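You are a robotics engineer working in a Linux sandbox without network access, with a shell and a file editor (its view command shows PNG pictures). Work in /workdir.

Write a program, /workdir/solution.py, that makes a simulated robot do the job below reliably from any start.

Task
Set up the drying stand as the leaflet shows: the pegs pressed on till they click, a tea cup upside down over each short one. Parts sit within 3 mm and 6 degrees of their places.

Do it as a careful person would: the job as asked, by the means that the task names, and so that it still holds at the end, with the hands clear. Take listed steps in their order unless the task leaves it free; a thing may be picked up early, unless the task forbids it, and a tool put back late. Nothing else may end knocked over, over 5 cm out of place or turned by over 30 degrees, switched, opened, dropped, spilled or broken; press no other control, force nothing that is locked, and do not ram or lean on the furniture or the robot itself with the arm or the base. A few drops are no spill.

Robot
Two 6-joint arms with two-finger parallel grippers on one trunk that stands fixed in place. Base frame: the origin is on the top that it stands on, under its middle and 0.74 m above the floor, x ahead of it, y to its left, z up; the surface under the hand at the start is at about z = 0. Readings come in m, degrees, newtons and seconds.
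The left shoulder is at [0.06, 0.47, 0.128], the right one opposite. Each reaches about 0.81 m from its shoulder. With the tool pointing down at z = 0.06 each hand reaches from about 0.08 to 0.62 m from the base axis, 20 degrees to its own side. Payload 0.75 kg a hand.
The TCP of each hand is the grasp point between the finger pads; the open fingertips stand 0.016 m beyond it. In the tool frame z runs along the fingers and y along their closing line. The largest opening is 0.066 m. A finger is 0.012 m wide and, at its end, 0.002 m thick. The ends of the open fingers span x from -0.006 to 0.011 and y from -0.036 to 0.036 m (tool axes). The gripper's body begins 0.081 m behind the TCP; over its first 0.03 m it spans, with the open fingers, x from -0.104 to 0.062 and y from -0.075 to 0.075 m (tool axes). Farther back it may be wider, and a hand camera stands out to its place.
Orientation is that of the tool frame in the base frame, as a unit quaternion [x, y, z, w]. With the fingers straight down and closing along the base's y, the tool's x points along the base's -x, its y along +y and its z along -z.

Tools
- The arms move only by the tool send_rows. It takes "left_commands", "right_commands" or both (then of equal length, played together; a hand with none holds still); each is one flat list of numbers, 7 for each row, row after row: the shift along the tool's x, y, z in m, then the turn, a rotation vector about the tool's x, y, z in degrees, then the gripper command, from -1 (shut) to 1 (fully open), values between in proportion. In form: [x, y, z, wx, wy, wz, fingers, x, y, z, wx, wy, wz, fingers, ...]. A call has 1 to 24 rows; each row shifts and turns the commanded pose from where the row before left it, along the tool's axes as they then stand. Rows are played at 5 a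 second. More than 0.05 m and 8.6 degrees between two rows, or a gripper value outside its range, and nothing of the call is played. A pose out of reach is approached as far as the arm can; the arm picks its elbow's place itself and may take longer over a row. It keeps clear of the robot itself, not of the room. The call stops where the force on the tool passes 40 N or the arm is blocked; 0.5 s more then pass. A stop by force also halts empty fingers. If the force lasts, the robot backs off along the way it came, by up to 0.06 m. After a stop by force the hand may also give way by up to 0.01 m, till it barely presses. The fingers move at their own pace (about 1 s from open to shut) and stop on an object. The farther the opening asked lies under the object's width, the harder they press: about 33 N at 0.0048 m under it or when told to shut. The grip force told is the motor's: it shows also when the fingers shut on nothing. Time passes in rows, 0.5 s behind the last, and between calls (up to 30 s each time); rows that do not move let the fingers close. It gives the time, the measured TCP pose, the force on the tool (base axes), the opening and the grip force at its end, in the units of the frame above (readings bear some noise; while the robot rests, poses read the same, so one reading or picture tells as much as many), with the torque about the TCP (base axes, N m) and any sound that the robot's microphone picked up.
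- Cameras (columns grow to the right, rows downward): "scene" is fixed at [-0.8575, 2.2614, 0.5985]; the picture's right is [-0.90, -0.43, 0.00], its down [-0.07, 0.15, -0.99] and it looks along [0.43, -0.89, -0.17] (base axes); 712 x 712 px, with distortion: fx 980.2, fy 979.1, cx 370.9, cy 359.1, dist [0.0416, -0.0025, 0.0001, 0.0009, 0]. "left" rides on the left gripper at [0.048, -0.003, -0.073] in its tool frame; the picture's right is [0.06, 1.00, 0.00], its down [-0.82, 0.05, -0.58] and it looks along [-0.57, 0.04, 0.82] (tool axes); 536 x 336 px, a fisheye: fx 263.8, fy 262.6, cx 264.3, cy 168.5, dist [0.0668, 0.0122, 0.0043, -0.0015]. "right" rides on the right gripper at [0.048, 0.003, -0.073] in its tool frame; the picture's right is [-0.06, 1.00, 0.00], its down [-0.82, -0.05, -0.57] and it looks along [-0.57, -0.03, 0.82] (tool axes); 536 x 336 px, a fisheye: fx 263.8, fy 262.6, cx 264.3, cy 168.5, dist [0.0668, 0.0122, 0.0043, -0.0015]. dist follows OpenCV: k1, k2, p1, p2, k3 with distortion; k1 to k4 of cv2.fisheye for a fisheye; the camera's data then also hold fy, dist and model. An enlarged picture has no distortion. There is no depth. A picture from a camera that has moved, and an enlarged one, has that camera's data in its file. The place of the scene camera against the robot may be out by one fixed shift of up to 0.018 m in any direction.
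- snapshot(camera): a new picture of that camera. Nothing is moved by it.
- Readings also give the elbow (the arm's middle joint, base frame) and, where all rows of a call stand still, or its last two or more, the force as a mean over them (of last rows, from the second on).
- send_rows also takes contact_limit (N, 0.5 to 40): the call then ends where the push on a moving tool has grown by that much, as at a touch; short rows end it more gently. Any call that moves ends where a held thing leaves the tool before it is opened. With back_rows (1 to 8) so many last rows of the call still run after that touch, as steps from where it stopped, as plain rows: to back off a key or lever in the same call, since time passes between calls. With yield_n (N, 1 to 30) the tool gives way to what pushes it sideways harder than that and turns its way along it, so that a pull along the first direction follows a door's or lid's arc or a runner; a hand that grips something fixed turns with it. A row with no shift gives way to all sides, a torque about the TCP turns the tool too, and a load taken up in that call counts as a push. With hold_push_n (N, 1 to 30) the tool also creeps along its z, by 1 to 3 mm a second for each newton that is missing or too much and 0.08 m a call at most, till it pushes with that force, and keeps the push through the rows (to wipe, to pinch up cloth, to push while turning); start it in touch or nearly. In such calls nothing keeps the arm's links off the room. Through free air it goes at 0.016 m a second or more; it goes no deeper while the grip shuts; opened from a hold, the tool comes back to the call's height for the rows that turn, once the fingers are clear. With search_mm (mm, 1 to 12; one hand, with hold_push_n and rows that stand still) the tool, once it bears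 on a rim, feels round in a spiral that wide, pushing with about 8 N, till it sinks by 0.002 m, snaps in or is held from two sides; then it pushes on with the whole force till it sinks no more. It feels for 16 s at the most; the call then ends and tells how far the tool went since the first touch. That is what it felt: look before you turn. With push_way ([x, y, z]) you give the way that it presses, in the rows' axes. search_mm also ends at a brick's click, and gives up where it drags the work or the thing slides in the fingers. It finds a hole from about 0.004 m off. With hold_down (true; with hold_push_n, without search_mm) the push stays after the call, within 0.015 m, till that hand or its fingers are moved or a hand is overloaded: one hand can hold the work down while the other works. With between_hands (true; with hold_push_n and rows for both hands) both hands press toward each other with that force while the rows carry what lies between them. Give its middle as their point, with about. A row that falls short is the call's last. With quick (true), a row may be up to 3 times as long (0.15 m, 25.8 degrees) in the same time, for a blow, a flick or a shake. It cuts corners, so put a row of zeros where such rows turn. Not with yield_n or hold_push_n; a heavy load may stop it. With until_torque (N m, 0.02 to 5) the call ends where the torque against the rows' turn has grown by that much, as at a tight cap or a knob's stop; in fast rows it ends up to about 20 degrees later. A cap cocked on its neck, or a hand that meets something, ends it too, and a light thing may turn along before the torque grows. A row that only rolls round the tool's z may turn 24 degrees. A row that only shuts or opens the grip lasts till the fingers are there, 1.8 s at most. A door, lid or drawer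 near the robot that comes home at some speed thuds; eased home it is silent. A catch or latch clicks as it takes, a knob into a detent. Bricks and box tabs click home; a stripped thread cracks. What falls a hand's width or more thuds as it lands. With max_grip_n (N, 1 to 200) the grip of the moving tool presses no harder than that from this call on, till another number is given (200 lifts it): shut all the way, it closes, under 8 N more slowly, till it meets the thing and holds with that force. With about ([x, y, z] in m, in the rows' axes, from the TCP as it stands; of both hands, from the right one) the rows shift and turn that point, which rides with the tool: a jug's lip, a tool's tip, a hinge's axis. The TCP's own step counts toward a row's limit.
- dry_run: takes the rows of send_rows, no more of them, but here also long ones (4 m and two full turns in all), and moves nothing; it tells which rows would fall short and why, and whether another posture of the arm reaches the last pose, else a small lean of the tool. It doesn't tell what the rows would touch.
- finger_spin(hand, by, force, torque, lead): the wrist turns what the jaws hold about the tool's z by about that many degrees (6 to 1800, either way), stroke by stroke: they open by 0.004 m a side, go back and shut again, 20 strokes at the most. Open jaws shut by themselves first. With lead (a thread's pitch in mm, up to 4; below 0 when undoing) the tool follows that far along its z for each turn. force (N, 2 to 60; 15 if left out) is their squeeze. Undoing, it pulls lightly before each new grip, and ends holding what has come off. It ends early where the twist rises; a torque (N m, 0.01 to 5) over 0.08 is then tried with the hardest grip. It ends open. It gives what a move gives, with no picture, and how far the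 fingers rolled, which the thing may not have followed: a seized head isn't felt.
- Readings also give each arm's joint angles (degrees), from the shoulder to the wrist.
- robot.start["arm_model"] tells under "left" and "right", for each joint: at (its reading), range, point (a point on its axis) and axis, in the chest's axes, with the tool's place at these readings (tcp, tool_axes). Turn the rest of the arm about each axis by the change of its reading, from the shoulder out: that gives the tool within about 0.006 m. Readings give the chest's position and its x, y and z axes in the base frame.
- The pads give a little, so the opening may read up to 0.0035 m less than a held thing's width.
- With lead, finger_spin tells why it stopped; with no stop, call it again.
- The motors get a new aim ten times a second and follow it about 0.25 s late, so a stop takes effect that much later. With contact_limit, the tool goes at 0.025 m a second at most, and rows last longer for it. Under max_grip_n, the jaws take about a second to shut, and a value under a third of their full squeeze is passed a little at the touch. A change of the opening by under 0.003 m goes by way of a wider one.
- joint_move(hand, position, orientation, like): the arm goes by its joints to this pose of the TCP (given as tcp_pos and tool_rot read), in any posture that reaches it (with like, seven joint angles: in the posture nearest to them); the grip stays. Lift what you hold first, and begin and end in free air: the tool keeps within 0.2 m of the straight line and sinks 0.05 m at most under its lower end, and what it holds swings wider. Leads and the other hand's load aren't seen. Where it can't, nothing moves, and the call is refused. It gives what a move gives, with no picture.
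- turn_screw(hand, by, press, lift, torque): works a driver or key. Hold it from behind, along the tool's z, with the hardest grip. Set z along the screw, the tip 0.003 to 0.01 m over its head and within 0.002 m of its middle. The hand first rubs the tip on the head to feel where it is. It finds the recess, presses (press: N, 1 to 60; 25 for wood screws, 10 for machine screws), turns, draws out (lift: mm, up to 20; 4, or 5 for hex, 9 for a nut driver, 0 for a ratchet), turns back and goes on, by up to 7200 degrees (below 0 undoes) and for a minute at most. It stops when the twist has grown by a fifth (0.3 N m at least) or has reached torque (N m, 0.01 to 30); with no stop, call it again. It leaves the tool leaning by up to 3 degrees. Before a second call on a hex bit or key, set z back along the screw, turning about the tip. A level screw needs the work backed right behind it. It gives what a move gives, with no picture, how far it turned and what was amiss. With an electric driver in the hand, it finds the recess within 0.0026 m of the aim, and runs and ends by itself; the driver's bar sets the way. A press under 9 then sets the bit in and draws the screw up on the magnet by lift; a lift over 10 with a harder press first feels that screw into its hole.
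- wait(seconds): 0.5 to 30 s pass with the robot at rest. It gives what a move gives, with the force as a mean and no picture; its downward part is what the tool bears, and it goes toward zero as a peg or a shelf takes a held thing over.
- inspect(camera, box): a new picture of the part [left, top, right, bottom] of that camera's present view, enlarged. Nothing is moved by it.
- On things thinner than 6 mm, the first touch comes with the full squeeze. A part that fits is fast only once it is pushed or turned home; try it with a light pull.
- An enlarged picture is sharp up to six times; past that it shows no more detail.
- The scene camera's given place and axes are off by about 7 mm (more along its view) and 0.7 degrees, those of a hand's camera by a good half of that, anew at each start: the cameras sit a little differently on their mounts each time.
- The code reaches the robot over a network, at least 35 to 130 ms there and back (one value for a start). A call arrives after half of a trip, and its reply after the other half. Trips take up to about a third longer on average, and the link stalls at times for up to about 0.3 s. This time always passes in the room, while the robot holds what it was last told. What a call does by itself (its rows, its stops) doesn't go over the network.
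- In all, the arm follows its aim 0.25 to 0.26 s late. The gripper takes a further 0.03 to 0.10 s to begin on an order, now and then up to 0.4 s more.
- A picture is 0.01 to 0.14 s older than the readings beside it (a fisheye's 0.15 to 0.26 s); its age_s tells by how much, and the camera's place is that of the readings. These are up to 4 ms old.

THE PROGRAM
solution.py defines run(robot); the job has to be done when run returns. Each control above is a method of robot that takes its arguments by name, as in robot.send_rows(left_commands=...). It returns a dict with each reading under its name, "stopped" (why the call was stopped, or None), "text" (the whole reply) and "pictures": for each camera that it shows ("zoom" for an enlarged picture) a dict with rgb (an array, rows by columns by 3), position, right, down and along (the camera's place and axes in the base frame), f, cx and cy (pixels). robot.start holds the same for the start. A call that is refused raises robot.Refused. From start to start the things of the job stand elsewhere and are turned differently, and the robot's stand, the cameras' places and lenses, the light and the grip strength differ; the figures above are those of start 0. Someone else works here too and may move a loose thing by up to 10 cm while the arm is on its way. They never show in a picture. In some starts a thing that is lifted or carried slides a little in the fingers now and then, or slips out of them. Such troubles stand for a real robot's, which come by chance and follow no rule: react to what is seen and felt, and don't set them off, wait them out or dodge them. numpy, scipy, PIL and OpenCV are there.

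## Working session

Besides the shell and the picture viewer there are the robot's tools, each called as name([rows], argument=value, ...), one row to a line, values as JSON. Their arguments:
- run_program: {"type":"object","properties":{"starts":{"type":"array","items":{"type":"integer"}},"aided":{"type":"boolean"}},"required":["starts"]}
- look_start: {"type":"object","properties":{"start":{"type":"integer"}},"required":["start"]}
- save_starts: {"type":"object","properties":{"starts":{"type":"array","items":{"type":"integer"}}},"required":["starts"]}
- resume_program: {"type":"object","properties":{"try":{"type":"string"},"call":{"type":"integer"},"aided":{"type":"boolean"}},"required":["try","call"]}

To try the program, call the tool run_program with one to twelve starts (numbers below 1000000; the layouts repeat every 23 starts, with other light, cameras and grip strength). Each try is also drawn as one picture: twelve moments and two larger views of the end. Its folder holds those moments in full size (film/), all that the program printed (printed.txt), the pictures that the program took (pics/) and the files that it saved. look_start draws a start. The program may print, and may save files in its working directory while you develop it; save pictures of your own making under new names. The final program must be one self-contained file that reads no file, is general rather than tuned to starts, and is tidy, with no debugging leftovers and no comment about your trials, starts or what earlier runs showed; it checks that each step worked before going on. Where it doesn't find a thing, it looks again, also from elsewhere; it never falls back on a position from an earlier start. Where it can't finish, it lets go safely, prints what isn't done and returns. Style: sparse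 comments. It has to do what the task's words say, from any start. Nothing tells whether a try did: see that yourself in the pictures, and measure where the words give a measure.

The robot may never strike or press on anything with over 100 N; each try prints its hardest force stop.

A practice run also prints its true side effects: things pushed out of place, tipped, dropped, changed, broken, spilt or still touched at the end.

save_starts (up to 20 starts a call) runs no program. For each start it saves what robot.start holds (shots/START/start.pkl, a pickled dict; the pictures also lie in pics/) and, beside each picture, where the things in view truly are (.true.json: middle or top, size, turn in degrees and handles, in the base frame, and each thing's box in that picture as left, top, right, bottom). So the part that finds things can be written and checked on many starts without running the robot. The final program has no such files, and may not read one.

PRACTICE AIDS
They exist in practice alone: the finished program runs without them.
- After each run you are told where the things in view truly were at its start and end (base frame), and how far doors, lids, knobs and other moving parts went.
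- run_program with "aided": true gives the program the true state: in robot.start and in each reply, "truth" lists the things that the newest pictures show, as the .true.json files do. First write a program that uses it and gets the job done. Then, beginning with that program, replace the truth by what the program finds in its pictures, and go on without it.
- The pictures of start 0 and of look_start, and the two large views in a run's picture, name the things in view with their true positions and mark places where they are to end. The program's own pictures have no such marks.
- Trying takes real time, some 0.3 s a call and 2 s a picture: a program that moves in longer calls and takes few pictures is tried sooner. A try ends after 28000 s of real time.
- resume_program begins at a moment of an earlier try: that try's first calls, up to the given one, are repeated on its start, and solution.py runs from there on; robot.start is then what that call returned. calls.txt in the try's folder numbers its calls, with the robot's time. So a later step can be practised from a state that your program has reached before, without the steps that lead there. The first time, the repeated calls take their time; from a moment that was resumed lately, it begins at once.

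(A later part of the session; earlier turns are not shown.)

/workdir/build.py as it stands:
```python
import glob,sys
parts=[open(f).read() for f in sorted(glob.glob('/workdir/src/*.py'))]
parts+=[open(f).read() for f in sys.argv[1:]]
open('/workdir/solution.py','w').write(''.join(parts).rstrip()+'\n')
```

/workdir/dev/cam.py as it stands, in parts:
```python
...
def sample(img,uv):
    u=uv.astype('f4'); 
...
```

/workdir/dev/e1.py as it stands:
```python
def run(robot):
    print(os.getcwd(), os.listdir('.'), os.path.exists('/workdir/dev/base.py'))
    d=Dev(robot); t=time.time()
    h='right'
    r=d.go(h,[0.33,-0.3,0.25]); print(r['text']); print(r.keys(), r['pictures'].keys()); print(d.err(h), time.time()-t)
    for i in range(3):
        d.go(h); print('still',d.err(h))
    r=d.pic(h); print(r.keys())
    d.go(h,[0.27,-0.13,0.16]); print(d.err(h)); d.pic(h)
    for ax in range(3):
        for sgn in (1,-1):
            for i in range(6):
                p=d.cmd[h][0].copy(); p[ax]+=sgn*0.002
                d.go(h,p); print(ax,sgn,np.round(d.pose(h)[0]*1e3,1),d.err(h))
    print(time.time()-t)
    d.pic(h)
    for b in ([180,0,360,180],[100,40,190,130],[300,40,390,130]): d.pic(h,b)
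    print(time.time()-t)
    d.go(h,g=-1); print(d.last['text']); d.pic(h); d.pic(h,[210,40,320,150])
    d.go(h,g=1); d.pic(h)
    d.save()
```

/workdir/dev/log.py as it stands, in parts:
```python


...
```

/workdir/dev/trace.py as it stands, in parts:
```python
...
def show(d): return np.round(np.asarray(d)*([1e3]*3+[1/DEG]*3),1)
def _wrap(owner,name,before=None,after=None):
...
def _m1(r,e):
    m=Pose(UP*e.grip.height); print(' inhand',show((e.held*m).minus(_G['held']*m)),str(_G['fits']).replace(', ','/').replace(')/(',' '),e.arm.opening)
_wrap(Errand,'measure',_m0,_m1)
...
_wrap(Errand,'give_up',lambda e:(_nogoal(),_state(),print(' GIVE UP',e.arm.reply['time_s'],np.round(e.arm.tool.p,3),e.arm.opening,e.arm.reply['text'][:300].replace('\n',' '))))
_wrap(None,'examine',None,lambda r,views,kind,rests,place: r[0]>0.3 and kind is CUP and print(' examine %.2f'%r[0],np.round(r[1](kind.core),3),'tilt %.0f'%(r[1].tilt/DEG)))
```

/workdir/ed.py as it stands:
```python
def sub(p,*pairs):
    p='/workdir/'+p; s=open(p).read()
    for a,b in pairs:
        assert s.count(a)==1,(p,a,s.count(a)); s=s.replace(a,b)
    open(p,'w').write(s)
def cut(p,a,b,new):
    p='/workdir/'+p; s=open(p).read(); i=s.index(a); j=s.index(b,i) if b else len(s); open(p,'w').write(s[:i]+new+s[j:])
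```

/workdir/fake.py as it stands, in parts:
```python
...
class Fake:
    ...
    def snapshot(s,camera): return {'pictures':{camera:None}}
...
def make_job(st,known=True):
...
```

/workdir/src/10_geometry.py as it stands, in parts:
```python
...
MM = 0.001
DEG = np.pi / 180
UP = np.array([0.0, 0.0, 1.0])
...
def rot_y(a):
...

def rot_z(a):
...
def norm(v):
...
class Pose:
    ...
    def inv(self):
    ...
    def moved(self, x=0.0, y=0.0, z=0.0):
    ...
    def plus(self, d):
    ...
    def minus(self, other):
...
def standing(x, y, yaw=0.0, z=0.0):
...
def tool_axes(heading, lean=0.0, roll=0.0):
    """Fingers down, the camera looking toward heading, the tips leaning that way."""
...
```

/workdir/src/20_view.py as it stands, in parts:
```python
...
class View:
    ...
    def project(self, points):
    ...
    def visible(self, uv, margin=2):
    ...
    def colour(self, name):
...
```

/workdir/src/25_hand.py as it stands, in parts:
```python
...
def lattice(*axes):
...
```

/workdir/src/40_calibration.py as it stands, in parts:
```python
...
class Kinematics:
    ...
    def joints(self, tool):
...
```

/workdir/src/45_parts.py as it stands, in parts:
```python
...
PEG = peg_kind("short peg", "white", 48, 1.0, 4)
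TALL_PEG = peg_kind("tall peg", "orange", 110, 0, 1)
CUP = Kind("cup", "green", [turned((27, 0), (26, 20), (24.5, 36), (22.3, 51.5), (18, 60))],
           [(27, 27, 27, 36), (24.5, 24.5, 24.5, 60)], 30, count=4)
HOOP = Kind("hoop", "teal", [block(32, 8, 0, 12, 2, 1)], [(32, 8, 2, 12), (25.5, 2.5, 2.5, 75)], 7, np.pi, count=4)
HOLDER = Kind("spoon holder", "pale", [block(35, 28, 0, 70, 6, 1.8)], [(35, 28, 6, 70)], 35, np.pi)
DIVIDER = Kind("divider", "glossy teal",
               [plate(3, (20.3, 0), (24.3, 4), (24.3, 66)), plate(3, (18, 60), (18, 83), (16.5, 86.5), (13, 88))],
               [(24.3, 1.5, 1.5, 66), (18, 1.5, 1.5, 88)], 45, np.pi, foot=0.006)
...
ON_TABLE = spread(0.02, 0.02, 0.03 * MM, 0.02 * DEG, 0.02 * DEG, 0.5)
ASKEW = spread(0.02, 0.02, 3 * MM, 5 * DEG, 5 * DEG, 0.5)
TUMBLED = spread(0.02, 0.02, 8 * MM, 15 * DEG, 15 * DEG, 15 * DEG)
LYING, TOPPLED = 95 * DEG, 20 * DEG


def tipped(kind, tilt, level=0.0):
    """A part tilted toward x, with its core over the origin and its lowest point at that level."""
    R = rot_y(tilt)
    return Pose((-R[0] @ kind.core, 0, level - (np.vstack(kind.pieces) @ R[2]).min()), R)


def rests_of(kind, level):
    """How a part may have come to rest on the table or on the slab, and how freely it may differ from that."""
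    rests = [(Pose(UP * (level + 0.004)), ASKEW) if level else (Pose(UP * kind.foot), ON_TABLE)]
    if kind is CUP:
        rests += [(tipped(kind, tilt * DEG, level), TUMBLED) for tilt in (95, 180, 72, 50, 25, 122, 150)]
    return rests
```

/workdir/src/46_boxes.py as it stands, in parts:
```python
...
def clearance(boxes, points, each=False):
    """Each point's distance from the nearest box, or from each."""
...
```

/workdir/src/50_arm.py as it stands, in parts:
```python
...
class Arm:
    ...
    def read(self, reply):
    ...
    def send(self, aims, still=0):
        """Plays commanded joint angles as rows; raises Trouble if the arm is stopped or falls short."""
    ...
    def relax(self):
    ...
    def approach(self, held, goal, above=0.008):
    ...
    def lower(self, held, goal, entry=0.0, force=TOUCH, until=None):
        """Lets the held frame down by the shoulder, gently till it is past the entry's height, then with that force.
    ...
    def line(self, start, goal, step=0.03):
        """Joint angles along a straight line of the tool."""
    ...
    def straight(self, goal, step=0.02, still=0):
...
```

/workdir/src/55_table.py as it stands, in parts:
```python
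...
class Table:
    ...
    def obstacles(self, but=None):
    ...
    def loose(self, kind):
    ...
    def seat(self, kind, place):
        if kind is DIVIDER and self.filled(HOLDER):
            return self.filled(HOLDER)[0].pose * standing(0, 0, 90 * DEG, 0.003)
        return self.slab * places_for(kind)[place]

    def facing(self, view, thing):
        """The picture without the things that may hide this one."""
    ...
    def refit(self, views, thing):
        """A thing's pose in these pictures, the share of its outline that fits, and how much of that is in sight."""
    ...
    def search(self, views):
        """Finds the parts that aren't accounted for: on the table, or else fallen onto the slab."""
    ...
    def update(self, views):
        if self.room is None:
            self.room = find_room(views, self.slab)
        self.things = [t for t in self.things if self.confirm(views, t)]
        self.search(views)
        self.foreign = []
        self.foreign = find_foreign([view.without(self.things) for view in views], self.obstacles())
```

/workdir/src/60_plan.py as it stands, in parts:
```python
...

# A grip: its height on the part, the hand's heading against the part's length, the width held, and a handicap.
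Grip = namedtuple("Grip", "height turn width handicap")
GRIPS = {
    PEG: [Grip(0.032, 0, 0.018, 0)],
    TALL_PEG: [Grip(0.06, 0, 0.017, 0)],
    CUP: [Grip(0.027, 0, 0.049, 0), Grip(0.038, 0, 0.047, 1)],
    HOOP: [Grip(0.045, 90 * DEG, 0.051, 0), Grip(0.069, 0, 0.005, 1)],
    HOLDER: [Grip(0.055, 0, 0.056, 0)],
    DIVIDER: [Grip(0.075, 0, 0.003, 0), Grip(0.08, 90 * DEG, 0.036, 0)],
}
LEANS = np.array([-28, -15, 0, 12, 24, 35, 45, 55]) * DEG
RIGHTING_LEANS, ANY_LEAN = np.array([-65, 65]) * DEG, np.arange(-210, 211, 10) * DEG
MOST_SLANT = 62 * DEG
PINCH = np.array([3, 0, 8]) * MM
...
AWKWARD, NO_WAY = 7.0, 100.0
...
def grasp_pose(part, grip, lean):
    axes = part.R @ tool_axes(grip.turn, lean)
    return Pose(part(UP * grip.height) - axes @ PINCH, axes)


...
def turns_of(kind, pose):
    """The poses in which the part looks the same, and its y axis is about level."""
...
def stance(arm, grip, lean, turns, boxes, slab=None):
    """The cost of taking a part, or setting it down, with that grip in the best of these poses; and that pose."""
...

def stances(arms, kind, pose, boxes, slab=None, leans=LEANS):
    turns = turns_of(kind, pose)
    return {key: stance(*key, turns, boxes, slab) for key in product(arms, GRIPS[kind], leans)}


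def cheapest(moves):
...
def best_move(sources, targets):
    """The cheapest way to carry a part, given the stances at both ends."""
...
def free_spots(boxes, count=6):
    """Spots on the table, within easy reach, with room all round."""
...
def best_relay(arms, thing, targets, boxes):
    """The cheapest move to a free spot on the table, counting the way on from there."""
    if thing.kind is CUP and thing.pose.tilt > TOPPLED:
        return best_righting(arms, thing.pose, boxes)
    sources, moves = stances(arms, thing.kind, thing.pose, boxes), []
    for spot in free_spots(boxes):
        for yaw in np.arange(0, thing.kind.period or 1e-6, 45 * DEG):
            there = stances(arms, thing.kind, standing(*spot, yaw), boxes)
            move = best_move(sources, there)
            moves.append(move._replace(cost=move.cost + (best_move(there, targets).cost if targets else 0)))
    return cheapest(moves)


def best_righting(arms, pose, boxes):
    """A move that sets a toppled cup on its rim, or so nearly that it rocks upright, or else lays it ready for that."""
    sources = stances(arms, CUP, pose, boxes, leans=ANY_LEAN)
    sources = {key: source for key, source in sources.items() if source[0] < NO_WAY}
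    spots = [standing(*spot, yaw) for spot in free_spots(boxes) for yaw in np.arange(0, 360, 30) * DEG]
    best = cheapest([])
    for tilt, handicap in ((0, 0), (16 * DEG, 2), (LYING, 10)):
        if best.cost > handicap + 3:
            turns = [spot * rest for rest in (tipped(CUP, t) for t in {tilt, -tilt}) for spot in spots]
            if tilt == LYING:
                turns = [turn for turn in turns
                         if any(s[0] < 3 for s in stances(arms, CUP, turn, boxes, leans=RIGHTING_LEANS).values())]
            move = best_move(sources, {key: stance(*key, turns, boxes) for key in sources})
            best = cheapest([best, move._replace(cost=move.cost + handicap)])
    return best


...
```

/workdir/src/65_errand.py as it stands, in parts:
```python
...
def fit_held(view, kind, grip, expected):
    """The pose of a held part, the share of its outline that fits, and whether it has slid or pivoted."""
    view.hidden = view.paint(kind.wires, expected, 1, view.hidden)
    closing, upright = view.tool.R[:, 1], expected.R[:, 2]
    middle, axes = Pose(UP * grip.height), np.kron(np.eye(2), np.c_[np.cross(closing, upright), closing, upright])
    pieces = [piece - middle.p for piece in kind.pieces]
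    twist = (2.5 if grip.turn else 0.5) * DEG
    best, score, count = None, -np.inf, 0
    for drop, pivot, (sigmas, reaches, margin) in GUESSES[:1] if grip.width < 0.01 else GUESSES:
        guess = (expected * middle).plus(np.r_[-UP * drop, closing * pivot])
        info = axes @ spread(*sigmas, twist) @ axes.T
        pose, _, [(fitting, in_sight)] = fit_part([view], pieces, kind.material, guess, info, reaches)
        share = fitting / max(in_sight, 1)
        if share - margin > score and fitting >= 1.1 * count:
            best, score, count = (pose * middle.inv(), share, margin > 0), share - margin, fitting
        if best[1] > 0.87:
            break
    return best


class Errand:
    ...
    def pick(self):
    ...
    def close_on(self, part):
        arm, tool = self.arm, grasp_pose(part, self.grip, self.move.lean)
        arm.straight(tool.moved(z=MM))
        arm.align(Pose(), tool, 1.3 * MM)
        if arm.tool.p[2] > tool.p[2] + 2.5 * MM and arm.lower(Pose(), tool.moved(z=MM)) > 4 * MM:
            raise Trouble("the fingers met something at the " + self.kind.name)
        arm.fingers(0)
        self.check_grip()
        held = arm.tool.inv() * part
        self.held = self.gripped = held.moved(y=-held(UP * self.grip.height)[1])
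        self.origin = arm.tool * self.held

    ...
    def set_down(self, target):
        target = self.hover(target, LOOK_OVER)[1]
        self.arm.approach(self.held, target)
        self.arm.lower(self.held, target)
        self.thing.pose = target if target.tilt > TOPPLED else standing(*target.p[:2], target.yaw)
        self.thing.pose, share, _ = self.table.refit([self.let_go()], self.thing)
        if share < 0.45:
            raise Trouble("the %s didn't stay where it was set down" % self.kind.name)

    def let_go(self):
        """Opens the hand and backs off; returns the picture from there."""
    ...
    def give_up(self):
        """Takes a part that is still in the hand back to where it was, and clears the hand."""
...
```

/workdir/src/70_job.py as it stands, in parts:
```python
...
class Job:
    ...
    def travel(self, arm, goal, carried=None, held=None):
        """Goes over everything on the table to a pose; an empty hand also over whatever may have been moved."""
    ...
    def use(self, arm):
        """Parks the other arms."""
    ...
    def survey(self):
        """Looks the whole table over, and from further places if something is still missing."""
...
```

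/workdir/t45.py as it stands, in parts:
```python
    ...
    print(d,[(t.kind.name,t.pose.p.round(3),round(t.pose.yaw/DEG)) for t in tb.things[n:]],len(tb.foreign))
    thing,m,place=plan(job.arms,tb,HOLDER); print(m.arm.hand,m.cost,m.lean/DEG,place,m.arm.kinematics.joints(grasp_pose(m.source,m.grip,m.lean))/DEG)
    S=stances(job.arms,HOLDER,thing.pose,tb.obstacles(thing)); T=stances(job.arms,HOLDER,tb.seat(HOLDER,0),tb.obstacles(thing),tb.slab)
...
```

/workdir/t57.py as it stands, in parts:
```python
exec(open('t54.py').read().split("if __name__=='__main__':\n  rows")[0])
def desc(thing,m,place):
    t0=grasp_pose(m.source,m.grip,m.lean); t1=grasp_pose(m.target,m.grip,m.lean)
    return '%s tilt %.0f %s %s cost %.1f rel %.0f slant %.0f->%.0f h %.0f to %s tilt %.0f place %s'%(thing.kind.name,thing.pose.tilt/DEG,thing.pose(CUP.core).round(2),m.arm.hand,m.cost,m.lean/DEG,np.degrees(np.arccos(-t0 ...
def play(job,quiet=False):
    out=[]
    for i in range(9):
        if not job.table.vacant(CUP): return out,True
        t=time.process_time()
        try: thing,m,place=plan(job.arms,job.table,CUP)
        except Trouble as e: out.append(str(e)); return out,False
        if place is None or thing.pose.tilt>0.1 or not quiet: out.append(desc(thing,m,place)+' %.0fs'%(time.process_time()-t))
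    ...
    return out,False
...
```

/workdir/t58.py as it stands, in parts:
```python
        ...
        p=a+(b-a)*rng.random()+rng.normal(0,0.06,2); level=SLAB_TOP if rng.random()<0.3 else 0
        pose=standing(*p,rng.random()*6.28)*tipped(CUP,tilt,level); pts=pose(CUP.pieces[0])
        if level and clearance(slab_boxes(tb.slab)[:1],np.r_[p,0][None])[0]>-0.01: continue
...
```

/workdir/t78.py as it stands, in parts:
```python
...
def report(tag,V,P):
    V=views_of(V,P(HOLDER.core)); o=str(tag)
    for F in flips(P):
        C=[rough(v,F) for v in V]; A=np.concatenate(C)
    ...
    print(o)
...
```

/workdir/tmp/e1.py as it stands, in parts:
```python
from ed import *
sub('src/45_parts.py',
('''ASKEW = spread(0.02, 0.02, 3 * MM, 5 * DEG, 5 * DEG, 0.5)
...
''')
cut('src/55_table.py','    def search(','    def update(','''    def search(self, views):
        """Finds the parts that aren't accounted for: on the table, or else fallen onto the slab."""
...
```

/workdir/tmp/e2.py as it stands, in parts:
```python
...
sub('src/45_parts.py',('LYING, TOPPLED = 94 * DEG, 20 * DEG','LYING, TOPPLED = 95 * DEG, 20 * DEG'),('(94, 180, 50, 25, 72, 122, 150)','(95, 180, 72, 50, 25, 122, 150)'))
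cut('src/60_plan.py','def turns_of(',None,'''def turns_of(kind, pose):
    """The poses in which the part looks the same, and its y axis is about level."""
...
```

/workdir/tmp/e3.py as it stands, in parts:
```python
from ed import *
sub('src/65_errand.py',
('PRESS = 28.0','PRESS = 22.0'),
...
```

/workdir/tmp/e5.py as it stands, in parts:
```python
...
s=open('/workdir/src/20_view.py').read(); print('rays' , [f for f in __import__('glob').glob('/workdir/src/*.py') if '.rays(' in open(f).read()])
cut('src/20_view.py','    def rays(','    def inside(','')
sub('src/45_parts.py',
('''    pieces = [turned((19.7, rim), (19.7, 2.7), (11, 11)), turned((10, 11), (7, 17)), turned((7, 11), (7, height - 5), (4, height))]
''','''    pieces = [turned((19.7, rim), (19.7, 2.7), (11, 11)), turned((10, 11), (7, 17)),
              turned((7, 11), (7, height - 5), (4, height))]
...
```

```bash
cd /workdir; export OMP_NUM_THREADS=1 OPENBLAS_NUM_THREADS=1; diff -r src tmp/src_024 && echo same; cat > tmp/e6.py <<'E'
from ed import *
sub('src/45_parts.py',
('''LYING, TOPPLED = 95 * DEG, 20 * DEG


def tipped(kind, tilt, level=0.0):
    """A part tilted toward x, with its core over the origin and its lowest point at that level."""
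    R = rot_y(tilt)
''','''LYING, TOPPLED = 95 * DEG, 20 * DEG
TUMBLES = {CUP: [(tilt, 0) for tilt in (95, 180, 72, 50, 25, 122, 150)], HOLDER: [(90, 90), (65, 90), (25, 90), (25, 0)]}


def tipped(kind, tilt, turn=0.0, level=0.0):
    """A part turned, then tilted toward x, with its core over the origin and its lowest point at that level."""
    R = rot_y(tilt) @ rot_z(turn)
'''),
('''    rests = [(Pose(UP * (level + 0.004)), ASKEW) if level else (Pose(UP * kind.foot), ON_TABLE)]
    if kind is CUP:
        rests += [(tipped(kind, tilt * DEG, level), TUMBLED) for tilt in (95, 180, 72, 50, 25, 122, 150)]
    return rests
''','''    upright = (Pose(UP * (level + 0.004)), ASKEW) if level else (Pose(UP * kind.foot), ON_TABLE)
    return [upright] + [(tipped(kind, tilt * DEG, turn * DEG, level), TUMBLED) for tilt, turn in TUMBLES.get(kind, [])]


MOUTH = lattice(np.arange(-30, 31, 3), np.arange(-21, 22, 3), [70]).reshape(21, 15, 3) * MM
HOLLOW = 0.032


def relief(views, holder):
    """How uneven the shading is where the holder's mouth should be; a closed face shows less than HOLLOW."""
    bumps = [np.full(100, HOLLOW)]
    for view in views:
        eye, uv = holder.inv()(view.pose.p) - UP * HOLDER.height, view.project(holder(MOUTH))
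        if eye[2] > 0.3 * norm(eye):
            seen = cv2.erode(view.visible(uv).astype(np.uint8), np.ones((3, 3)), borderValue=0)
            bumps.append(np.abs(cv2.Laplacian(np.log(sample(view.colour("gray"), uv)), -1))[seen > 0])
    return np.median(np.concatenate(bumps))


def by_its_mouth(views, holder):
    """Of the four poses that give the holder the same outline, the one that has its mouth right."""
    poses = [holder * Pose(HOLDER.core, rot_y(i * 90 * DEG)) * Pose(-HOLDER.core) for i in range(4)]
    return max(poses, key=lambda pose: relief(views, pose) * (1 + 0.35 * pose.R[2, 2]))
'''))
sub('src/55_table.py',
('''        self.search(views)
        self.foreign = []
''','''        self.search(views)
        for holder in self.loose(HOLDER):
            holder.pose = by_its_mouth([self.facing(view, holder) for view in views], holder.pose)
        self.foreign = []
'''))
sub('src/60_plan.py',
('''# A grip: its height on the part, the hand's heading against the part's length, the width held, and a handicap.
Grip = namedtuple("Grip", "height turn width handicap")
GRIPS = {
    PEG: [Grip(0.032, 0, 0.018, 0)],
    TALL_PEG: [Grip(0.06, 0, 0.017, 0)],
    CUP: [Grip(0.027, 0, 0.049, 0), Grip(0.038, 0, 0.047, 1)],
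    HOOP: [Grip(0.045, 90 * DEG, 0.051, 0), Grip(0.069, 0, 0.005, 1)],
    HOLDER: [Grip(0.055, 0, 0.056, 0)],
    DIVIDER: [Grip(0.075, 0, 0.003, 0), Grip(0.08, 90 * DEG, 0.036, 0)],
}
LEANS = np.array([-28, -15, 0, 12, 24, 35, 45, 55]) * DEG
RIGHTING_LEANS, ANY_LEAN = np.array([-65, 65]) * DEG, np.arange(-210, 211, 10) * DEG
''','''# A grip: its point on the part, the hand's heading against the part's length, the width held, and a handicap.
Grip = namedtuple("Grip", "at turn width handicap")
GRIPS = {
    PEG: [Grip((0, 0, 0.032), 0, 0.018, 0)],
    TALL_PEG: [Grip((0, 0, 0.06), 0, 0.017, 0)],
    CUP: [Grip((0, 0, 0.027), 0, 0.049, 0), Grip((0, 0, 0.038), 0, 0.047, 1)],
    HOOP: [Grip((0, 0, 0.045), 90 * DEG, 0.051, 0), Grip((0, 0, 0.069), 0, 0.005, 1)],
    HOLDER: [Grip((0, 0, 0.055), 0, 0.056, 0)],
    DIVIDER: [Grip((0, 0, 0.075), 0, 0.003, 0), Grip((0, 0, 0.08), 90 * DEG, 0.036, 0)],
}
LEANS = np.array([-28, -15, 0, 12, 24, 35, 45, 55]) * DEG
RIGHTING_LEANS, ANY_LEAN = np.array([-65, 65]) * DEG, np.arange(-210, 211, 10) * DEG
# Grips and leans for toppled parts. On a broad side, the holder can only be taken by a wall, through its mouth.
RIGHTING = {
    CUP: list(product(GRIPS[CUP], ANY_LEAN)),
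    HOLDER: [(Grip((0, 0, 0.035), 0, 0.056, 0), lean) for lean in ANY_LEAN]
    + [(Grip((x, side * y, z), 90 * DEG, 0.003, 0), side * lean * DEG) for x in (-0.034, 0.034) for side in (1, -1)
       for y, z, lean in ((0.01, 0.061, 40), (0.012, 0.065, 50), (0.013, 0.068, 58))],
}
'''),
('part(UP * grip.height) - axes','part(grip.at) - axes'),
('''def stances(arms, kind, pose, boxes, slab=None, leans=LEANS):
    turns = turns_of(kind, pose)
    return {key: stance(*key, turns, boxes, slab) for key in product(arms, GRIPS[kind], leans)}
''','''def stances(arms, kind, pose, boxes, slab=None, holds=None):
    turns, holds = turns_of(kind, pose), holds or product(GRIPS[kind], LEANS)
    return {(arm, *hold): stance(arm, *hold, turns, boxes, slab) for arm, hold in product(arms, holds)}
'''),
('''    if thing.kind is CUP and thing.pose.tilt > TOPPLED:
        return best_righting(arms, thing.pose, boxes)
''','''    if thing.kind in RIGHTING and thing.pose.tilt > TOPPLED:
        return best_righting(arms, thing.kind, thing.pose, boxes)
'''),
('''def best_righting(arms, pose, boxes):
    """A move that sets a toppled cup on its rim, or so nearly that it rocks upright, or else lays it ready for that."""
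    sources = stances(arms, CUP, pose, boxes, leans=ANY_LEAN)
''','''def best_righting(arms, kind, pose, boxes):
    """A move that stands a toppled part up, or so nearly that it rocks upright, or else lays it ready for that."""
    sources = stances(arms, kind, pose, boxes, holds=RIGHTING[kind])
'''),
('''(tipped(CUP, t) for t in {tilt, -tilt})''','''(tipped(kind, t) for t in {tilt, -tilt})'''),
('''                turns = [turn for turn in turns
                         if any(s[0] < 3 for s in stances(arms, CUP, turn, boxes, leans=RIGHTING_LEANS).values())]
''','''                holds = list(product(GRIPS[kind], RIGHTING_LEANS))
                turns = [turn for turn in turns
                         if any(s[0] < 3 for s in stances(arms, kind, turn, boxes, holds=holds).values())]
'''))
sub('src/65_errand.py',
('Pose(UP * grip.height), np.kron','Pose(grip.at), np.kron'),
('held(UP * self.grip.height)[1]','held(self.grip.at)[1]'),
('''        self.thing.pose, share, _ = self.table.refit([self.let_go()], self.thing)
        if share < 0.45:
''','''        views = [self.let_go()]
        self.thing.pose, share, _ = self.table.refit(views, self.thing)
        if share < 0.45 or (self.kind is HOLDER and relief(views, self.thing.pose) < HOLLOW):
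'''))
sub('dev/trace.py',('m=Pose(UP*e.grip.height)','m=Pose(e.grip.at)'),("r[0]>0.3 and kind is CUP and print(' examine %.2f'%r[0],","r[0]>0.3 and kind in TUMBLES and print(' examine %s %.2f'%(kind.name,r[0]),"))
open('dev/trace.py','a').write("_wrap(None,'relief',None,lambda r,views,P: print(' relief %.3f'%r,len(views),np.round(P.R[:,2],2)))\n\n\n")
E
PYTHONPATH=. python tmp/e6.py; sed -i 's/tipped(CUP,tilt,level)/tipped(CUP,tilt,0,level)/; s/m.grip.height/m.grip.at[2]/' t58.py t57.py
cat > t79.py <<'E'
"""holder righting plans for random tumbles"""
exec(open('t57.py').read().split("if __name__=='__main__':\n  for a")[0].replace('(CUP)','(HOLDER)').replace(',CUP)',',HOLDER)').replace('CUP.core','HOLDER.core').replace('range(9)','range(6)'))
ok=0;n=0; mode=sys.argv[1]
for seed in range(int(sys.argv[2]),int(sys.argv[3])):
    rng=np.random.default_rng(seed); st=seed%23; job=make_job(st); tb=job.table
    for kind in (PEG,CUP,HOOP):
        for i,t in enumerate(tb.loose(kind)): t.place=i; t.pose=tb.seat(kind,i)
    c=tb.loose(HOLDER)[0]; a,b=c.pose.p[:2].copy(),tb.seat(HOLDER,0).p[:2]; boxes=tb.obstacles(c)
    tilt,turn={'b':(90,90),'n':(90,0),'u':(180,0)}[mode]
    for _ in range(3000):
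        yaw=rng.random()*6.28; p=a+(b-a)*max(0,rng.uniform(-1,1))+rng.normal(0,0.015,2)+0.063*np.array([np.cos(yaw),np.sin(yaw)])
        pose=standing(*p,yaw)*tipped(HOLDER,tilt*DEG,turn*DEG); pts=pose(HOLDER.points)
        if clearance(boxes,pts+UP*0.001).min()>0 and p[0]>-0.04: break
    c.pose=pose; out,good=play(job,True); ok+=good; n+=1
    d=p-SH['right'][:2]; rel=(np.degrees(yaw-np.arctan2(d[1],d[0]))+180)%360-180
    print(seed,'OK' if good else 'FAIL',p.round(2),'r %.2f mouth %.0f'%(norm(d),rel),' || '.join(o.replace('spoon holder ','') for o in out[:3])[:230],flush=True)
print(ok,n)
E
(python t79.py b 0 23 > tmp/o1 &  python t79.py b 23 46 > tmp/o2; wait); cat tmp/o1 tmp/o2 | cut -c1-170
```

```text
same
0 FAIL [ 0.22 -0.44] r 0.16 mouth -141 there is no way to take the spoon holder
1 OK [ 0.29 -0.51] r 0.23 mouth 122 tilt 90 [ 0.29 -0.51  0.03] right cost 3.9 rel -40 slant 50->40 h 61 to [ 0.26 -0.38  0.  ] tilt 0 place None 0s
2 OK [ 0.18 -0.33] r 0.18 mouth 47 tilt 90 [ 0.18 -0.33  0.03] right cost 3.4 rel 50 slant 40->50 h 65 to [ 0.26 -0.36  0.  ] tilt 0 place None 0s
3 OK [ 0.16 -0.27] r 0.22 mouth -34 tilt 90 [ 0.16 -0.27  0.03] right cost 2.9 rel -40 slant 50->40 h 61 to [ 0.26 -0.36  0.  ] tilt 0 place None 0s
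4 OK [ 0.12 -0.17] r 0.31 mouth 140 tilt 90 [ 0.12 -0.17  0.03] right cost 5.0 rel 58 slant 32->58 h 68 to [ 0.16 -0.26  0.  ] tilt 0 place None 0s
5 OK [ 0.3  -0.39] r 0.26 mouth -89 tilt 90 [ 0.3  -0.39  0.03] right cost 3.2 rel -40 slant 50->40 h 61 to [ 0.16 -0.26  0.  ] tilt 0 place None 0s
6 FAIL [ 0.27 -0.5 ] r 0.21 mouth -159 there is no way to take the spoon holder
7 OK [ 0.23 -0.54] r 0.19 mouth -52 tilt 90 [ 0.23 -0.54  0.03] right cost 5.2 rel -58 slant 32->58 h 68 to [ 0.2 -0.3  0. ] tilt 0 place None 0s
8 FAIL [ 0.61 -0.39] r 0.56 mouth -55 there is no way to take the spoon holder
9 FAIL [ 0.55 -0.55] r 0.49 mouth -37 there is no way to take the spoon holder
10 OK [ 0.3  -0.52] r 0.24 mouth -3 tilt 90 [ 0.3  -0.52  0.03] right cost 3.3 rel 50 slant 40->50 h 65 to [ 0.28 -0.38  0.  ] tilt 0 place None 0s
11 OK [ 0.29 -0.41] r 0.24 mouth -21 tilt 90 [ 0.29 -0.41  0.03] right cost 3.4 rel 50 slant 40->50 h 65 to [ 0.2  -0.26  0.  ] tilt 0 place None 0s
12 OK [ 0.12 -0.26] r 0.21 mouth 52 tilt 90 [ 0.12 -0.26  0.03] right cost 6.1 rel -58 slant 32->58 h 68 to [ 0.24 -0.34  0.  ] tilt 0 place None 0s
13 OK [ 0.28 -0.44] r 0.23 mouth -20 tilt 90 [ 0.28 -0.44  0.03] right cost 3.5 rel 50 slant 40->50 h 65 to [ 0.16 -0.22  0.  ] tilt 0 place None 0s
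14 FAIL [ 0.06 -0.26] r 0.21 mouth 140 there is no way to take the spoon holder
15 FAIL [ 0.18 -0.25] r 0.25 mouth -172 tall peg tilt 0 [ 0.14 -0.12  0.03] right cost 0.5 rel 0 slant 0->0 h 60 to [0.16 0.   0.  ] tilt 0 place None 1s || there is no w
16 OK [ 0.52 -0.5 ] r 0.46 mouth -153 tilt 90 [ 0.52 -0.5   0.03] right cost 4.9 rel -58 slant 32->58 h 68 to [ 0.3 -0.4  0. ] tilt 0 place None 0s
17 OK [ 0.06 -0.24] r 0.23 mouth 115 tilt 90 [ 0.06 -0.24  0.03] right cost 3.7 rel -40 slant 50->40 h 61 to [ 0.2  -0.24  0.  ] tilt 0 place None 0s
18 OK [ 0.14 -0.21] r 0.27 mouth 70 tilt 90 [ 0.14 -0.21  0.03] right cost 4.0 rel -50 slant 40->50 h 65 to [ 0.24 -0.34  0.  ] tilt 0 place None 0s
19 FAIL [ 0.22 -0.12] r 0.38 mouth 47 there is no way to take the spoon holder
20 OK [ 0.24 -0.54] r 0.19 mouth 121 tilt 90 [ 0.24 -0.54  0.03] right cost 3.7 rel -40 slant 50->40 h 61 to [ 0.16 -0.26  0.  ] tilt 0 place None 0s
21 OK [ 0.24 -0.36] r 0.21 mouth -112 tilt 90 [ 0.24 -0.36  0.03] right cost 3.7 rel -40 slant 50->40 h 61 to [ 0.28 -0.4   0.  ] tilt 0 place None 0s
22 OK [ 0.04 -0.27] r 0.20 mouth 36 tilt 90 [ 0.04 -0.27  0.03] right cost 3.3 rel 50 slant 40->50 h 65 to [ 0.26 -0.38  0.  ] tilt 0 place None 0s
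16 23
23 OK [ 0.25 -0.43] r 0.20 mouth -121 tilt 90 [ 0.25 -0.43  0.03] right cost 3.7 rel -40 slant 50->40 h 61 to [ 0.28 -0.42  0.  ] tilt 0 place None 0s
24 OK [ 0.27 -0.52] r 0.22 mouth 133 tilt 90 [ 0.27 -0.52  0.03] right cost 4.9 rel -58 slant 32->58 h 68 to [ 0.2  -0.26  0.  ] tilt 0 place None 0s
25 OK [ 0.22 -0.34] r 0.21 mouth 19 tilt 90 [ 0.22 -0.34  0.03] right cost 6.4 rel 58 slant 32->58 h 68 to [ 0.26 -0.36  0.  ] tilt 0 place None 0s
26 OK [ 0.05 -0.26] r 0.21 mouth 84 tilt 90 [ 0.05 -0.26  0.03] right cost 3.2 rel -40 slant 50->40 h 61 to [ 0.26 -0.36  0.  ] tilt 0 place None 0s
27 FAIL [ 0.17 -0.21] r 0.29 mouth -176 there is no way to take the spoon holder
28 OK [ 0.3  -0.51] r 0.24 mouth 28 tilt 90 [ 0.3  -0.51  0.03] right cost 3.5 rel 50 slant 40->50 h 65 to [ 0.16 -0.26  0.  ] tilt 0 place None 0s
29 OK [ 0.42 -0.46] r 0.36 mouth 16 tilt 90 [ 0.42 -0.46  0.03] right cost 3.9 rel 58 slant 32->58 h 68 to [ 0.34 -0.3   0.  ] tilt 0 place None 0s
30 OK [ 0.27 -0.51] r 0.21 mouth -23 tilt 90 [ 0.27 -0.51  0.03] right cost 3.4 rel 50 slant 40->50 h 65 to [ 0.2 -0.3  0. ] tilt 0 place None 0s
31 FAIL [ 0.64 -0.41] r 0.59 mouth -41 there is no way to take the spoon holder
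32 FAIL [ 0.53 -0.4 ] r 0.48 mouth 49 there is no way to take the spoon holder
33 OK [ 0.25 -0.45] r 0.20 mouth 66 tilt 90 [ 0.25 -0.45  0.03] right cost 2.9 rel -40 slant 50->40 h 61 to [ 0.28 -0.38  0.  ] tilt 0 place None 0s
34 OK [ 0.23 -0.3 ] r 0.24 mouth 130 tilt 90 [ 0.23 -0.3   0.03] right cost 4.2 rel -40 slant 50->40 h 61 to [ 0.18 -0.16  0.  ] tilt 0 place None 0s
35 OK [ 0.15 -0.23] r 0.26 mouth 53 tall peg tilt 0 [ 0.12 -0.16  0.03] right cost 0.5 rel 0 slant 0->0 h 60 to [ 0.16 -0.04  0.  ] tilt 0 place None 1s || tilt 90 [ 0.15
36 OK [ 0.23 -0.48] r 0.17 mouth -110 tilt 90 [ 0.23 -0.48  0.03] right cost 5.1 rel -50 slant 40->50 h 65 to [ 0.16 -0.22  0.  ] tilt 0 place None 0s
37 FAIL [ 0.11 -0.29] r 0.19 mouth 179 there is no way to take the spoon holder
38 OK [-0.   -0.29] r 0.19 mouth 66 tilt 90 [-0.   -0.29  0.03] right cost 3.0 rel -40 slant 50->40 h 61 to [ 0.24 -0.32  0.  ] tilt 0 place None 0s
39 OK [ 0.48 -0.48] r 0.42 mouth -179 tilt 90 [ 0.48 -0.48  0.03] right cost 5.8 rel -58 slant 32->58 h 68 to [ 0.3 -0.4  0. ] tilt 0 place None 0s
40 FAIL [ 0.15 -0.26] r 0.23 mouth -165 tall peg tilt 0 [ 0.1  -0.16  0.03] right cost 0.5 rel 0 slant 0->0 h 60 to [ 0.26 -0.36  0.  ] tilt 0 place None 1s || there is n
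41 FAIL [ 0.08 -0.2 ] r 0.27 mouth 37 tall peg tilt 0 [ 0.14 -0.13  0.03] right cost 0.5 rel 0 slant 0->0 h 60 to [0.16 0.   0.  ] tilt 0 place None 1s || there is no way
42 OK [ 0.19 -0.25] r 0.25 mouth -141 tall peg tilt 0 [ 0.24 -0.32  0.03] right cost 0.5 rel 0 slant 0->0 h 60 to [ 0.4  -0.34  0.  ] tilt 0 place None 1s || tilt 90 [ 0.
43 FAIL [ 0.19 -0.67] r 0.24 mouth -68 there is no way to take the spoon holder
44 FAIL [ 0.24 -0.37] r 0.21 mouth -145 there is no way to take the spoon holder
45 FAIL [ 0.06 -0.32] r 0.15 mouth 117 there is no way to take the spoon holder
14 23
```

```bash
cd /workdir; cat > dev/topple2.py <<'E'
ORDER = (HOLDER, DIVIDER)
def _truth(job,arm):
    print('TRUTH',[(t['centre'],t['yaw'],t['tilt']) for t in job.robot.snapshot(camera=arm.hand).get('truth',[]) if 'spoon' in t['name']])
def _topple(job, thing, tilt, turn, rng):
    boxes=job.table.obstacles(thing)
    sources=stances(job.arms,HOLDER,thing.pose,boxes,holds=RIGHTING[HOLDER]); sources={k:s for k,s in sources.items() if s[0]<6}
    spots=[s for s in free_spots(boxes,8) if s[1]<0.05]
    best=cheapest([])
    for _ in range(40):
        spot=spots[rng.integers(len(spots))]; yaw=rng.random()*6.28
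        turns=[standing(*spot,yaw)*tipped(HOLDER,s*tilt,turn) for s in (1,-1)]
        best=cheapest([best,best_move(sources,{k:stance(*k,turns,boxes) for k in sources})])
        if best.cost<8: break
    print('TOPPLE %.0f %.0f cost %.1f'%(tilt/DEG,turn/DEG,best.cost), '' if best.cost>=NO_WAY else (np.round(best.target(HOLDER.core),3),np.round(best.target.R[:,2],2),round(best.lean/DEG)))
    if best.cost>=NO_WAY: return
    job.use(best.arm); e=Errand(job,thing,best); job.just_surveyed=True
    try: e.pick(); e.set_down(best.target)
    except Trouble as t:
        print('topple trouble',t); e.give_up(); return False
    return True
def _drag(job,thing):
    arm=job.arms[1]; job.use(arm); P=thing.pose; c=P(HOLDER.core); yaw=np.arctan2(P.R[1,2],P.R[0,2])
    tools=[Pose((*c[:2],0.056+0.016),tool_axes(yaw+i*np.pi/2)) for i in range(4)]
    tool=min(tools,key=lambda t:abs(arm.joints(t)[5]))
    arm.gap=0.045; job.travel(arm,tool.moved(z=0.04)); _truth(job,arm); arm.approach(Pose(),tool)
    left=arm.lower(Pose(),tool.moved(z=-0.006)); a=arm.q; aim=arm.aim; now=arm.tool
    path=arm.line(now,now.plus(np.r_[0.01,0.01,0,0,0,25*DEG]),0.01)
    arm.send([aim+q-a for q in path]); print('DRAG left %.4f'%left,show(arm.tool.minus(now)))
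    arm.relax(); arm.straight(arm.tool.moved(z=0.05)); _truth(job,arm)
_work=Job.work
def _twork(job):
    job.survey(); seed=int(abs(job.table.slab.p[0])*1e6); rng=np.random.default_rng(seed)
    tb=job.table; c=tb.loose(HOLDER)[0]; mode=seed%5
    ok=_topple(job,c,90*DEG,90*DEG*(mode<3),rng)
    if mode==4 and ok: _topple(job,c,180*DEG,0,rng)
    if mode<2 and ok: _drag(job,c)
    tb.things.remove(c)
    _work(job)
Job.work=_twork
E
python build.py dev/trace.py dev/log.py dev/topple2.py
```

```text
(no output)
```

run_program(starts=[0,1,2,5,6,7,10,11,13,21], aided=true)

```text
start 0: the program ran to its end; ended at 332 s after 165 calls; force stops 0; side effects: none; picture: runs/030_start0/film.png
truly, at the start (base frame, m): 
truly, at the end (base frame, m): 
TOPPLE 90 0 cost 100.0 
The drying stand is set up.
real 465 s, cpu 11 s, 250 MB

start 1: the program ran to its end; ended at 343 s after 174 calls; force stops 0; side effects: none; picture: runs/030_start1/film.png
truly, at the start (base frame, m): stone slab middle [0.387, -0.123, 0.016], turned -89.0 degrees; small tea cup middle [0.332, -0.367, 0.03], turned 104.0 degrees; saucer hoop middle [0.406, 0.25, 0.038], turned -92.0 degrees; small tea cup middle [0.277, -0.48, 0.03], turned 100.0 degrees; saucer hoop middle [0.331, 0.108, 0.038], turned -70.0 degrees; small tea cup middle [0.49, -0.359, 0.03], turned 73.0 degrees; saucer hoop middle [0.575, 0.157, 0.038], turned -110.0 degrees; small tea cup middle [0.446, -0.438, 0.03], turned 87.0 degrees; saucer hoop middle [0.43, 0.073, 0.038], turned -105.0 degrees; spoon holder middle [0.308, -0.579, 0.035], turned -42.0 degrees; teal divider middle [0.25, 0.166, 0.05], turned -54.0 degrees; short peg middle [0.178, 0.008,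 0.024], turned -89.0 degrees; short peg middle [0.237, -0.203, 0.024], turned 98.0 degrees; short peg middle [0.12, -0.168, 0.024], turned 40.0 degrees; short peg middle [0.222, 0.078, 0.024], turned 51.0 degrees; tall flask peg middle [0.081, -0.325, 0.055], turned -109.0 degrees
truly, at the end (base frame, m): stone slab middle [0.387, -0.123, 0.016], turned -89.0 degrees; small tea cup middle [0.332, -0.367, 0.03], turned 104.0 degrees; saucer hoop middle [0.406, 0.25, 0.038], turned -92.0 degrees; small tea cup middle [0.277, -0.48, 0.03], turned 100.0 degrees; saucer hoop middle [0.331, 0.108, 0.038], turned -70.0 degrees; small tea cup middle [0.49, -0.359, 0.03], turned 73.0 degrees; saucer hoop middle [0.575, 0.157, 0.038], turned -110.0 degrees; small tea cup middle [0.446, -0.438, 0.03], turned 87.0 degrees; saucer hoop middle [0.43, 0.073, 0.038], turned -105.0 degrees; spoon holder middle [0.346, -0.17, 0.055], turned 90.0 degrees; teal divider middle [0.345, -0.17, 0.068], turned 0.0 degrees; short peg middle [0.178, 0.008, 0.024], turned -89.0 degrees; short peg middle [0.237, -0.203, 0.024], turned 98.0 degrees; short peg middle [0.12, -0.168, 0.024], turned 40.0 degrees; short peg middle [0.222, 0.078, 0.024], turned 51.0 degrees; tall flask peg middle [0.081, -0.325, 0.055], turned -109.0 degrees
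TOPPLE 90 90 cost 100.0 
The drying stand is set up.
real 490 s, cpu 12 s, 251 MB

start 2: the program ran to its end; ended at 889 s after 421 calls; force stops 0; side effects: none; picture: runs/030_start2/film.png
truly, at the start (base frame, m): 
truly, at the end (base frame, m): 
TOPPLE 90 90 cost 6.2 (array([ 0.38 , -0.48 ,  0.028]), array([-0.64, -0.77,  0.  ]), 58)
TRUTH []
DRAG left 0.0049 [ 8.7  6.4 -0.2  0.  -0.1 23.4]
TRUTH []
Looking again: the spoon holder is not between the fingers
Looking again: the spoon holder is not between the fingers
Looking again: the spoon holder is no longer where it was
Looking again: the spoon holder is no longer where it was
Not in place: 1 x spoon holder, 1 x divider
real 1037 s, cpu 28 s, 257 MB

start 5: the program ran to its end; ended at 531 s after 272 calls; force stops 0; side effects: none; picture: runs/030_start5/film.png
truly, at the start (base frame, m): 
truly, at the end (base frame, m): 
TOPPLE 90 90 cost 5.6 (array([ 0.36 , -0.42 ,  0.028]), array([-0.17,  0.99,  0.  ]), -50)
TRUTH []
DRAG left 0.0053 [ 8.5  7.4  0.1 -0.1  0.2 24.1]
TRUTH []
Looking again: the spoon holder didn't stay where it was set down
The drying stand is set up.
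real 686 s, cpu 15 s, 262 MB

start 6: the program ran to its end; ended at 533 s after 258 calls; force stops 0; side effects: none; picture: runs/030_start6/film.png
truly, at the start (base frame, m): 
truly, at the end (base frame, m): 
TOPPLE 90 90 cost 4.9 (array([ 0.46 , -0.4  ,  0.028]), array([ 0.25, -0.97,  0.  ]), 58)
topple trouble the spoon holder is no longer where it was
Looking again: the right arm didn't get there: stopped in row 4 (right hand): the held thing left the tool; the commanded pose is now the measured one
MISSED spoon holder [-0.4 -0.5  7.   0.2  0.1 -0.1] 
The drying stand is set up.
real 670 s, cpu 14 s, 255 MB

start 7: the program ran to its end; ended at 346 s after 172 calls; force stops 0; side effects: none; picture: runs/030_start7/film.png
truly, at the start (base frame, m): stone slab middle [0.4, -0.179, 0.016], turned -88.0 degrees; small tea cup middle [0.339, -0.389, 0.03], turned 76.0 degrees; saucer hoop middle [0.345, 0.144, 0.038], turned -125.0 degrees; small tea cup middle [0.326, -0.494, 0.03], turned 76.0 degrees; saucer hoop middle [0.347, 0.075, 0.038], turned -86.0 degrees; small tea cup middle [0.448, -0.415, 0.03], turned 82.0 degrees; saucer hoop middle [0.555, 0.14, 0.038], turned -65.0 degrees; small tea cup middle [0.463, -0.509, 0.03], turned 107.0 degrees; saucer hoop middle [0.451, 0.059, 0.038], turned -103.0 degrees; spoon holder middle [0.214, -0.484, 0.035], turned -95.0 degrees; teal divider middle [0.256, 0.031, 0.05], turned -61.0 degrees; short peg middle [0.276, 0.181, 0.024], turned 6.0 degrees; short peg middle [0.207, -0.37, 0.024], turned 160.0 degrees; short peg middle [0.239, -0.267, 0.024], turned -120.0 degrees; short peg middle [0.25, -0.132, 0.024], turned 26.0 degrees; tall flask peg middle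 [0.126, 0.023, 0.055], turned -5.0 degrees
truly, at the end (base frame, m): stone slab middle [0.4, -0.179, 0.016], turned -88.0 degrees; small tea cup middle [0.339, -0.389, 0.03], turned 76.0 degrees; saucer hoop middle [0.345, 0.144, 0.038], turned -125.0 degrees; small tea cup middle [0.326, -0.494, 0.03], turned 76.0 degrees; saucer hoop middle [0.347, 0.075, 0.038], turned -86.0 degrees; small tea cup middle [0.448, -0.415, 0.03], turned 82.0 degrees; saucer hoop middle [0.555, 0.14, 0.038], turned -65.0 degrees; small tea cup middle [0.463, -0.509, 0.03], turned 107.0 degrees; saucer hoop middle [0.451, 0.059, 0.038], turned -103.0 degrees; spoon holder middle [0.359, -0.226, 0.055], turned 92.0 degrees; teal divider middle [0.359, -0.227, 0.068], turned 2.0 degrees; short peg middle [0.276, 0.181, 0.024], turned 6.0 degrees; short peg middle [0.207, -0.37, 0.024], turned 160.0 degrees; short peg middle [0.239, -0.267, 0.024], turned -120.0 degrees; short peg middle [0.25, -0.132, 0.024], turned 26.0 degrees; tall flask peg middle [0.126, 0.023, 0.055], turned -5.0 degrees
TOPPLE 90 0 cost 100.0 
The drying stand is set up.
real 466 s, cpu 12 s, 247 MB

start 10: the program ran to its end; ended at 796 s after 397 calls; force stops 0; side effects: none; picture: runs/030_start10/film.png
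truly, at the start (base frame, m): 
truly, at the end (base frame, m): 
TOPPLE 90 90 cost 5.7 (array([ 0.38 , -0.5  ,  0.028]), array([-0.85, -0.52,  0.  ]), 50)
TRUTH []
DRAG left 0.0046 [ 9.8  7.8  0.1 -0.2  0.  23.6]
TRUTH []
Looking again: the spoon holder is not between the fingers
Looking again: the spoon holder is not between the fingers
Looking again: the spoon holder is not between the fingers
The drying stand is set up.
real 960 s, cpu 21 s, 256 MB

start 11: the program ran to its end; ended at 410 s after 209 calls; force stops 0; side effects: none; picture: runs/030_start11/film.png
truly, at the start (base frame, m): 
truly, at the end (base frame, m): 
TOPPLE 90 90 cost 9.3 (array([0.18 , 0.02 , 0.028]), array([-0.74, -0.68,  0.  ]), 50)
The drying stand is set up.
real 550 s, cpu 12 s, 251 MB

start 13: the program ran to its end; ended at 422 s after 218 calls; force stops 0; side effects: none; picture: runs/030_start13/film.png
truly, at the start (base frame, m): 
truly, at the end (base frame, m): 
TOPPLE 90 90 cost 6.9 (array([ 0.16 , -0.24 ,  0.028]), array([-1.  ,  0.09,  0.  ]), -40)
TRUTH []
DRAG left 0.0053 [ 8.6  8.9 -0.3 -0.1  0.  23.8]
TRUTH []
The drying stand is set up.
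real 535 s, cpu 14 s, 250 MB

start 21: the program ran to its end; ended at 695 s after 366 calls; force stops 0; side effects: none; picture: runs/030_start21/film.png
truly, at the start (base frame, m): 
truly, at the end (base frame, m): 
TOPPLE 90 0 cost 10.6 (array([ 0.26 , -0.22 ,  0.035]), array([-0.95,  0.3 ,  0.  ]), -30)
TOPPLE 180 0 cost 7.1 (array([ 0.26 , -0.22 ,  0.035]), array([ 0., -0., -1.]), 140)
Looking again: the spoon holder didn't stay where it was set down
Looking again: the spoon holder didn't stay where it was set down
Not in place: 1 x spoon holder, 1 x divider
real 861 s, cpu 21 s, 259 MB
```

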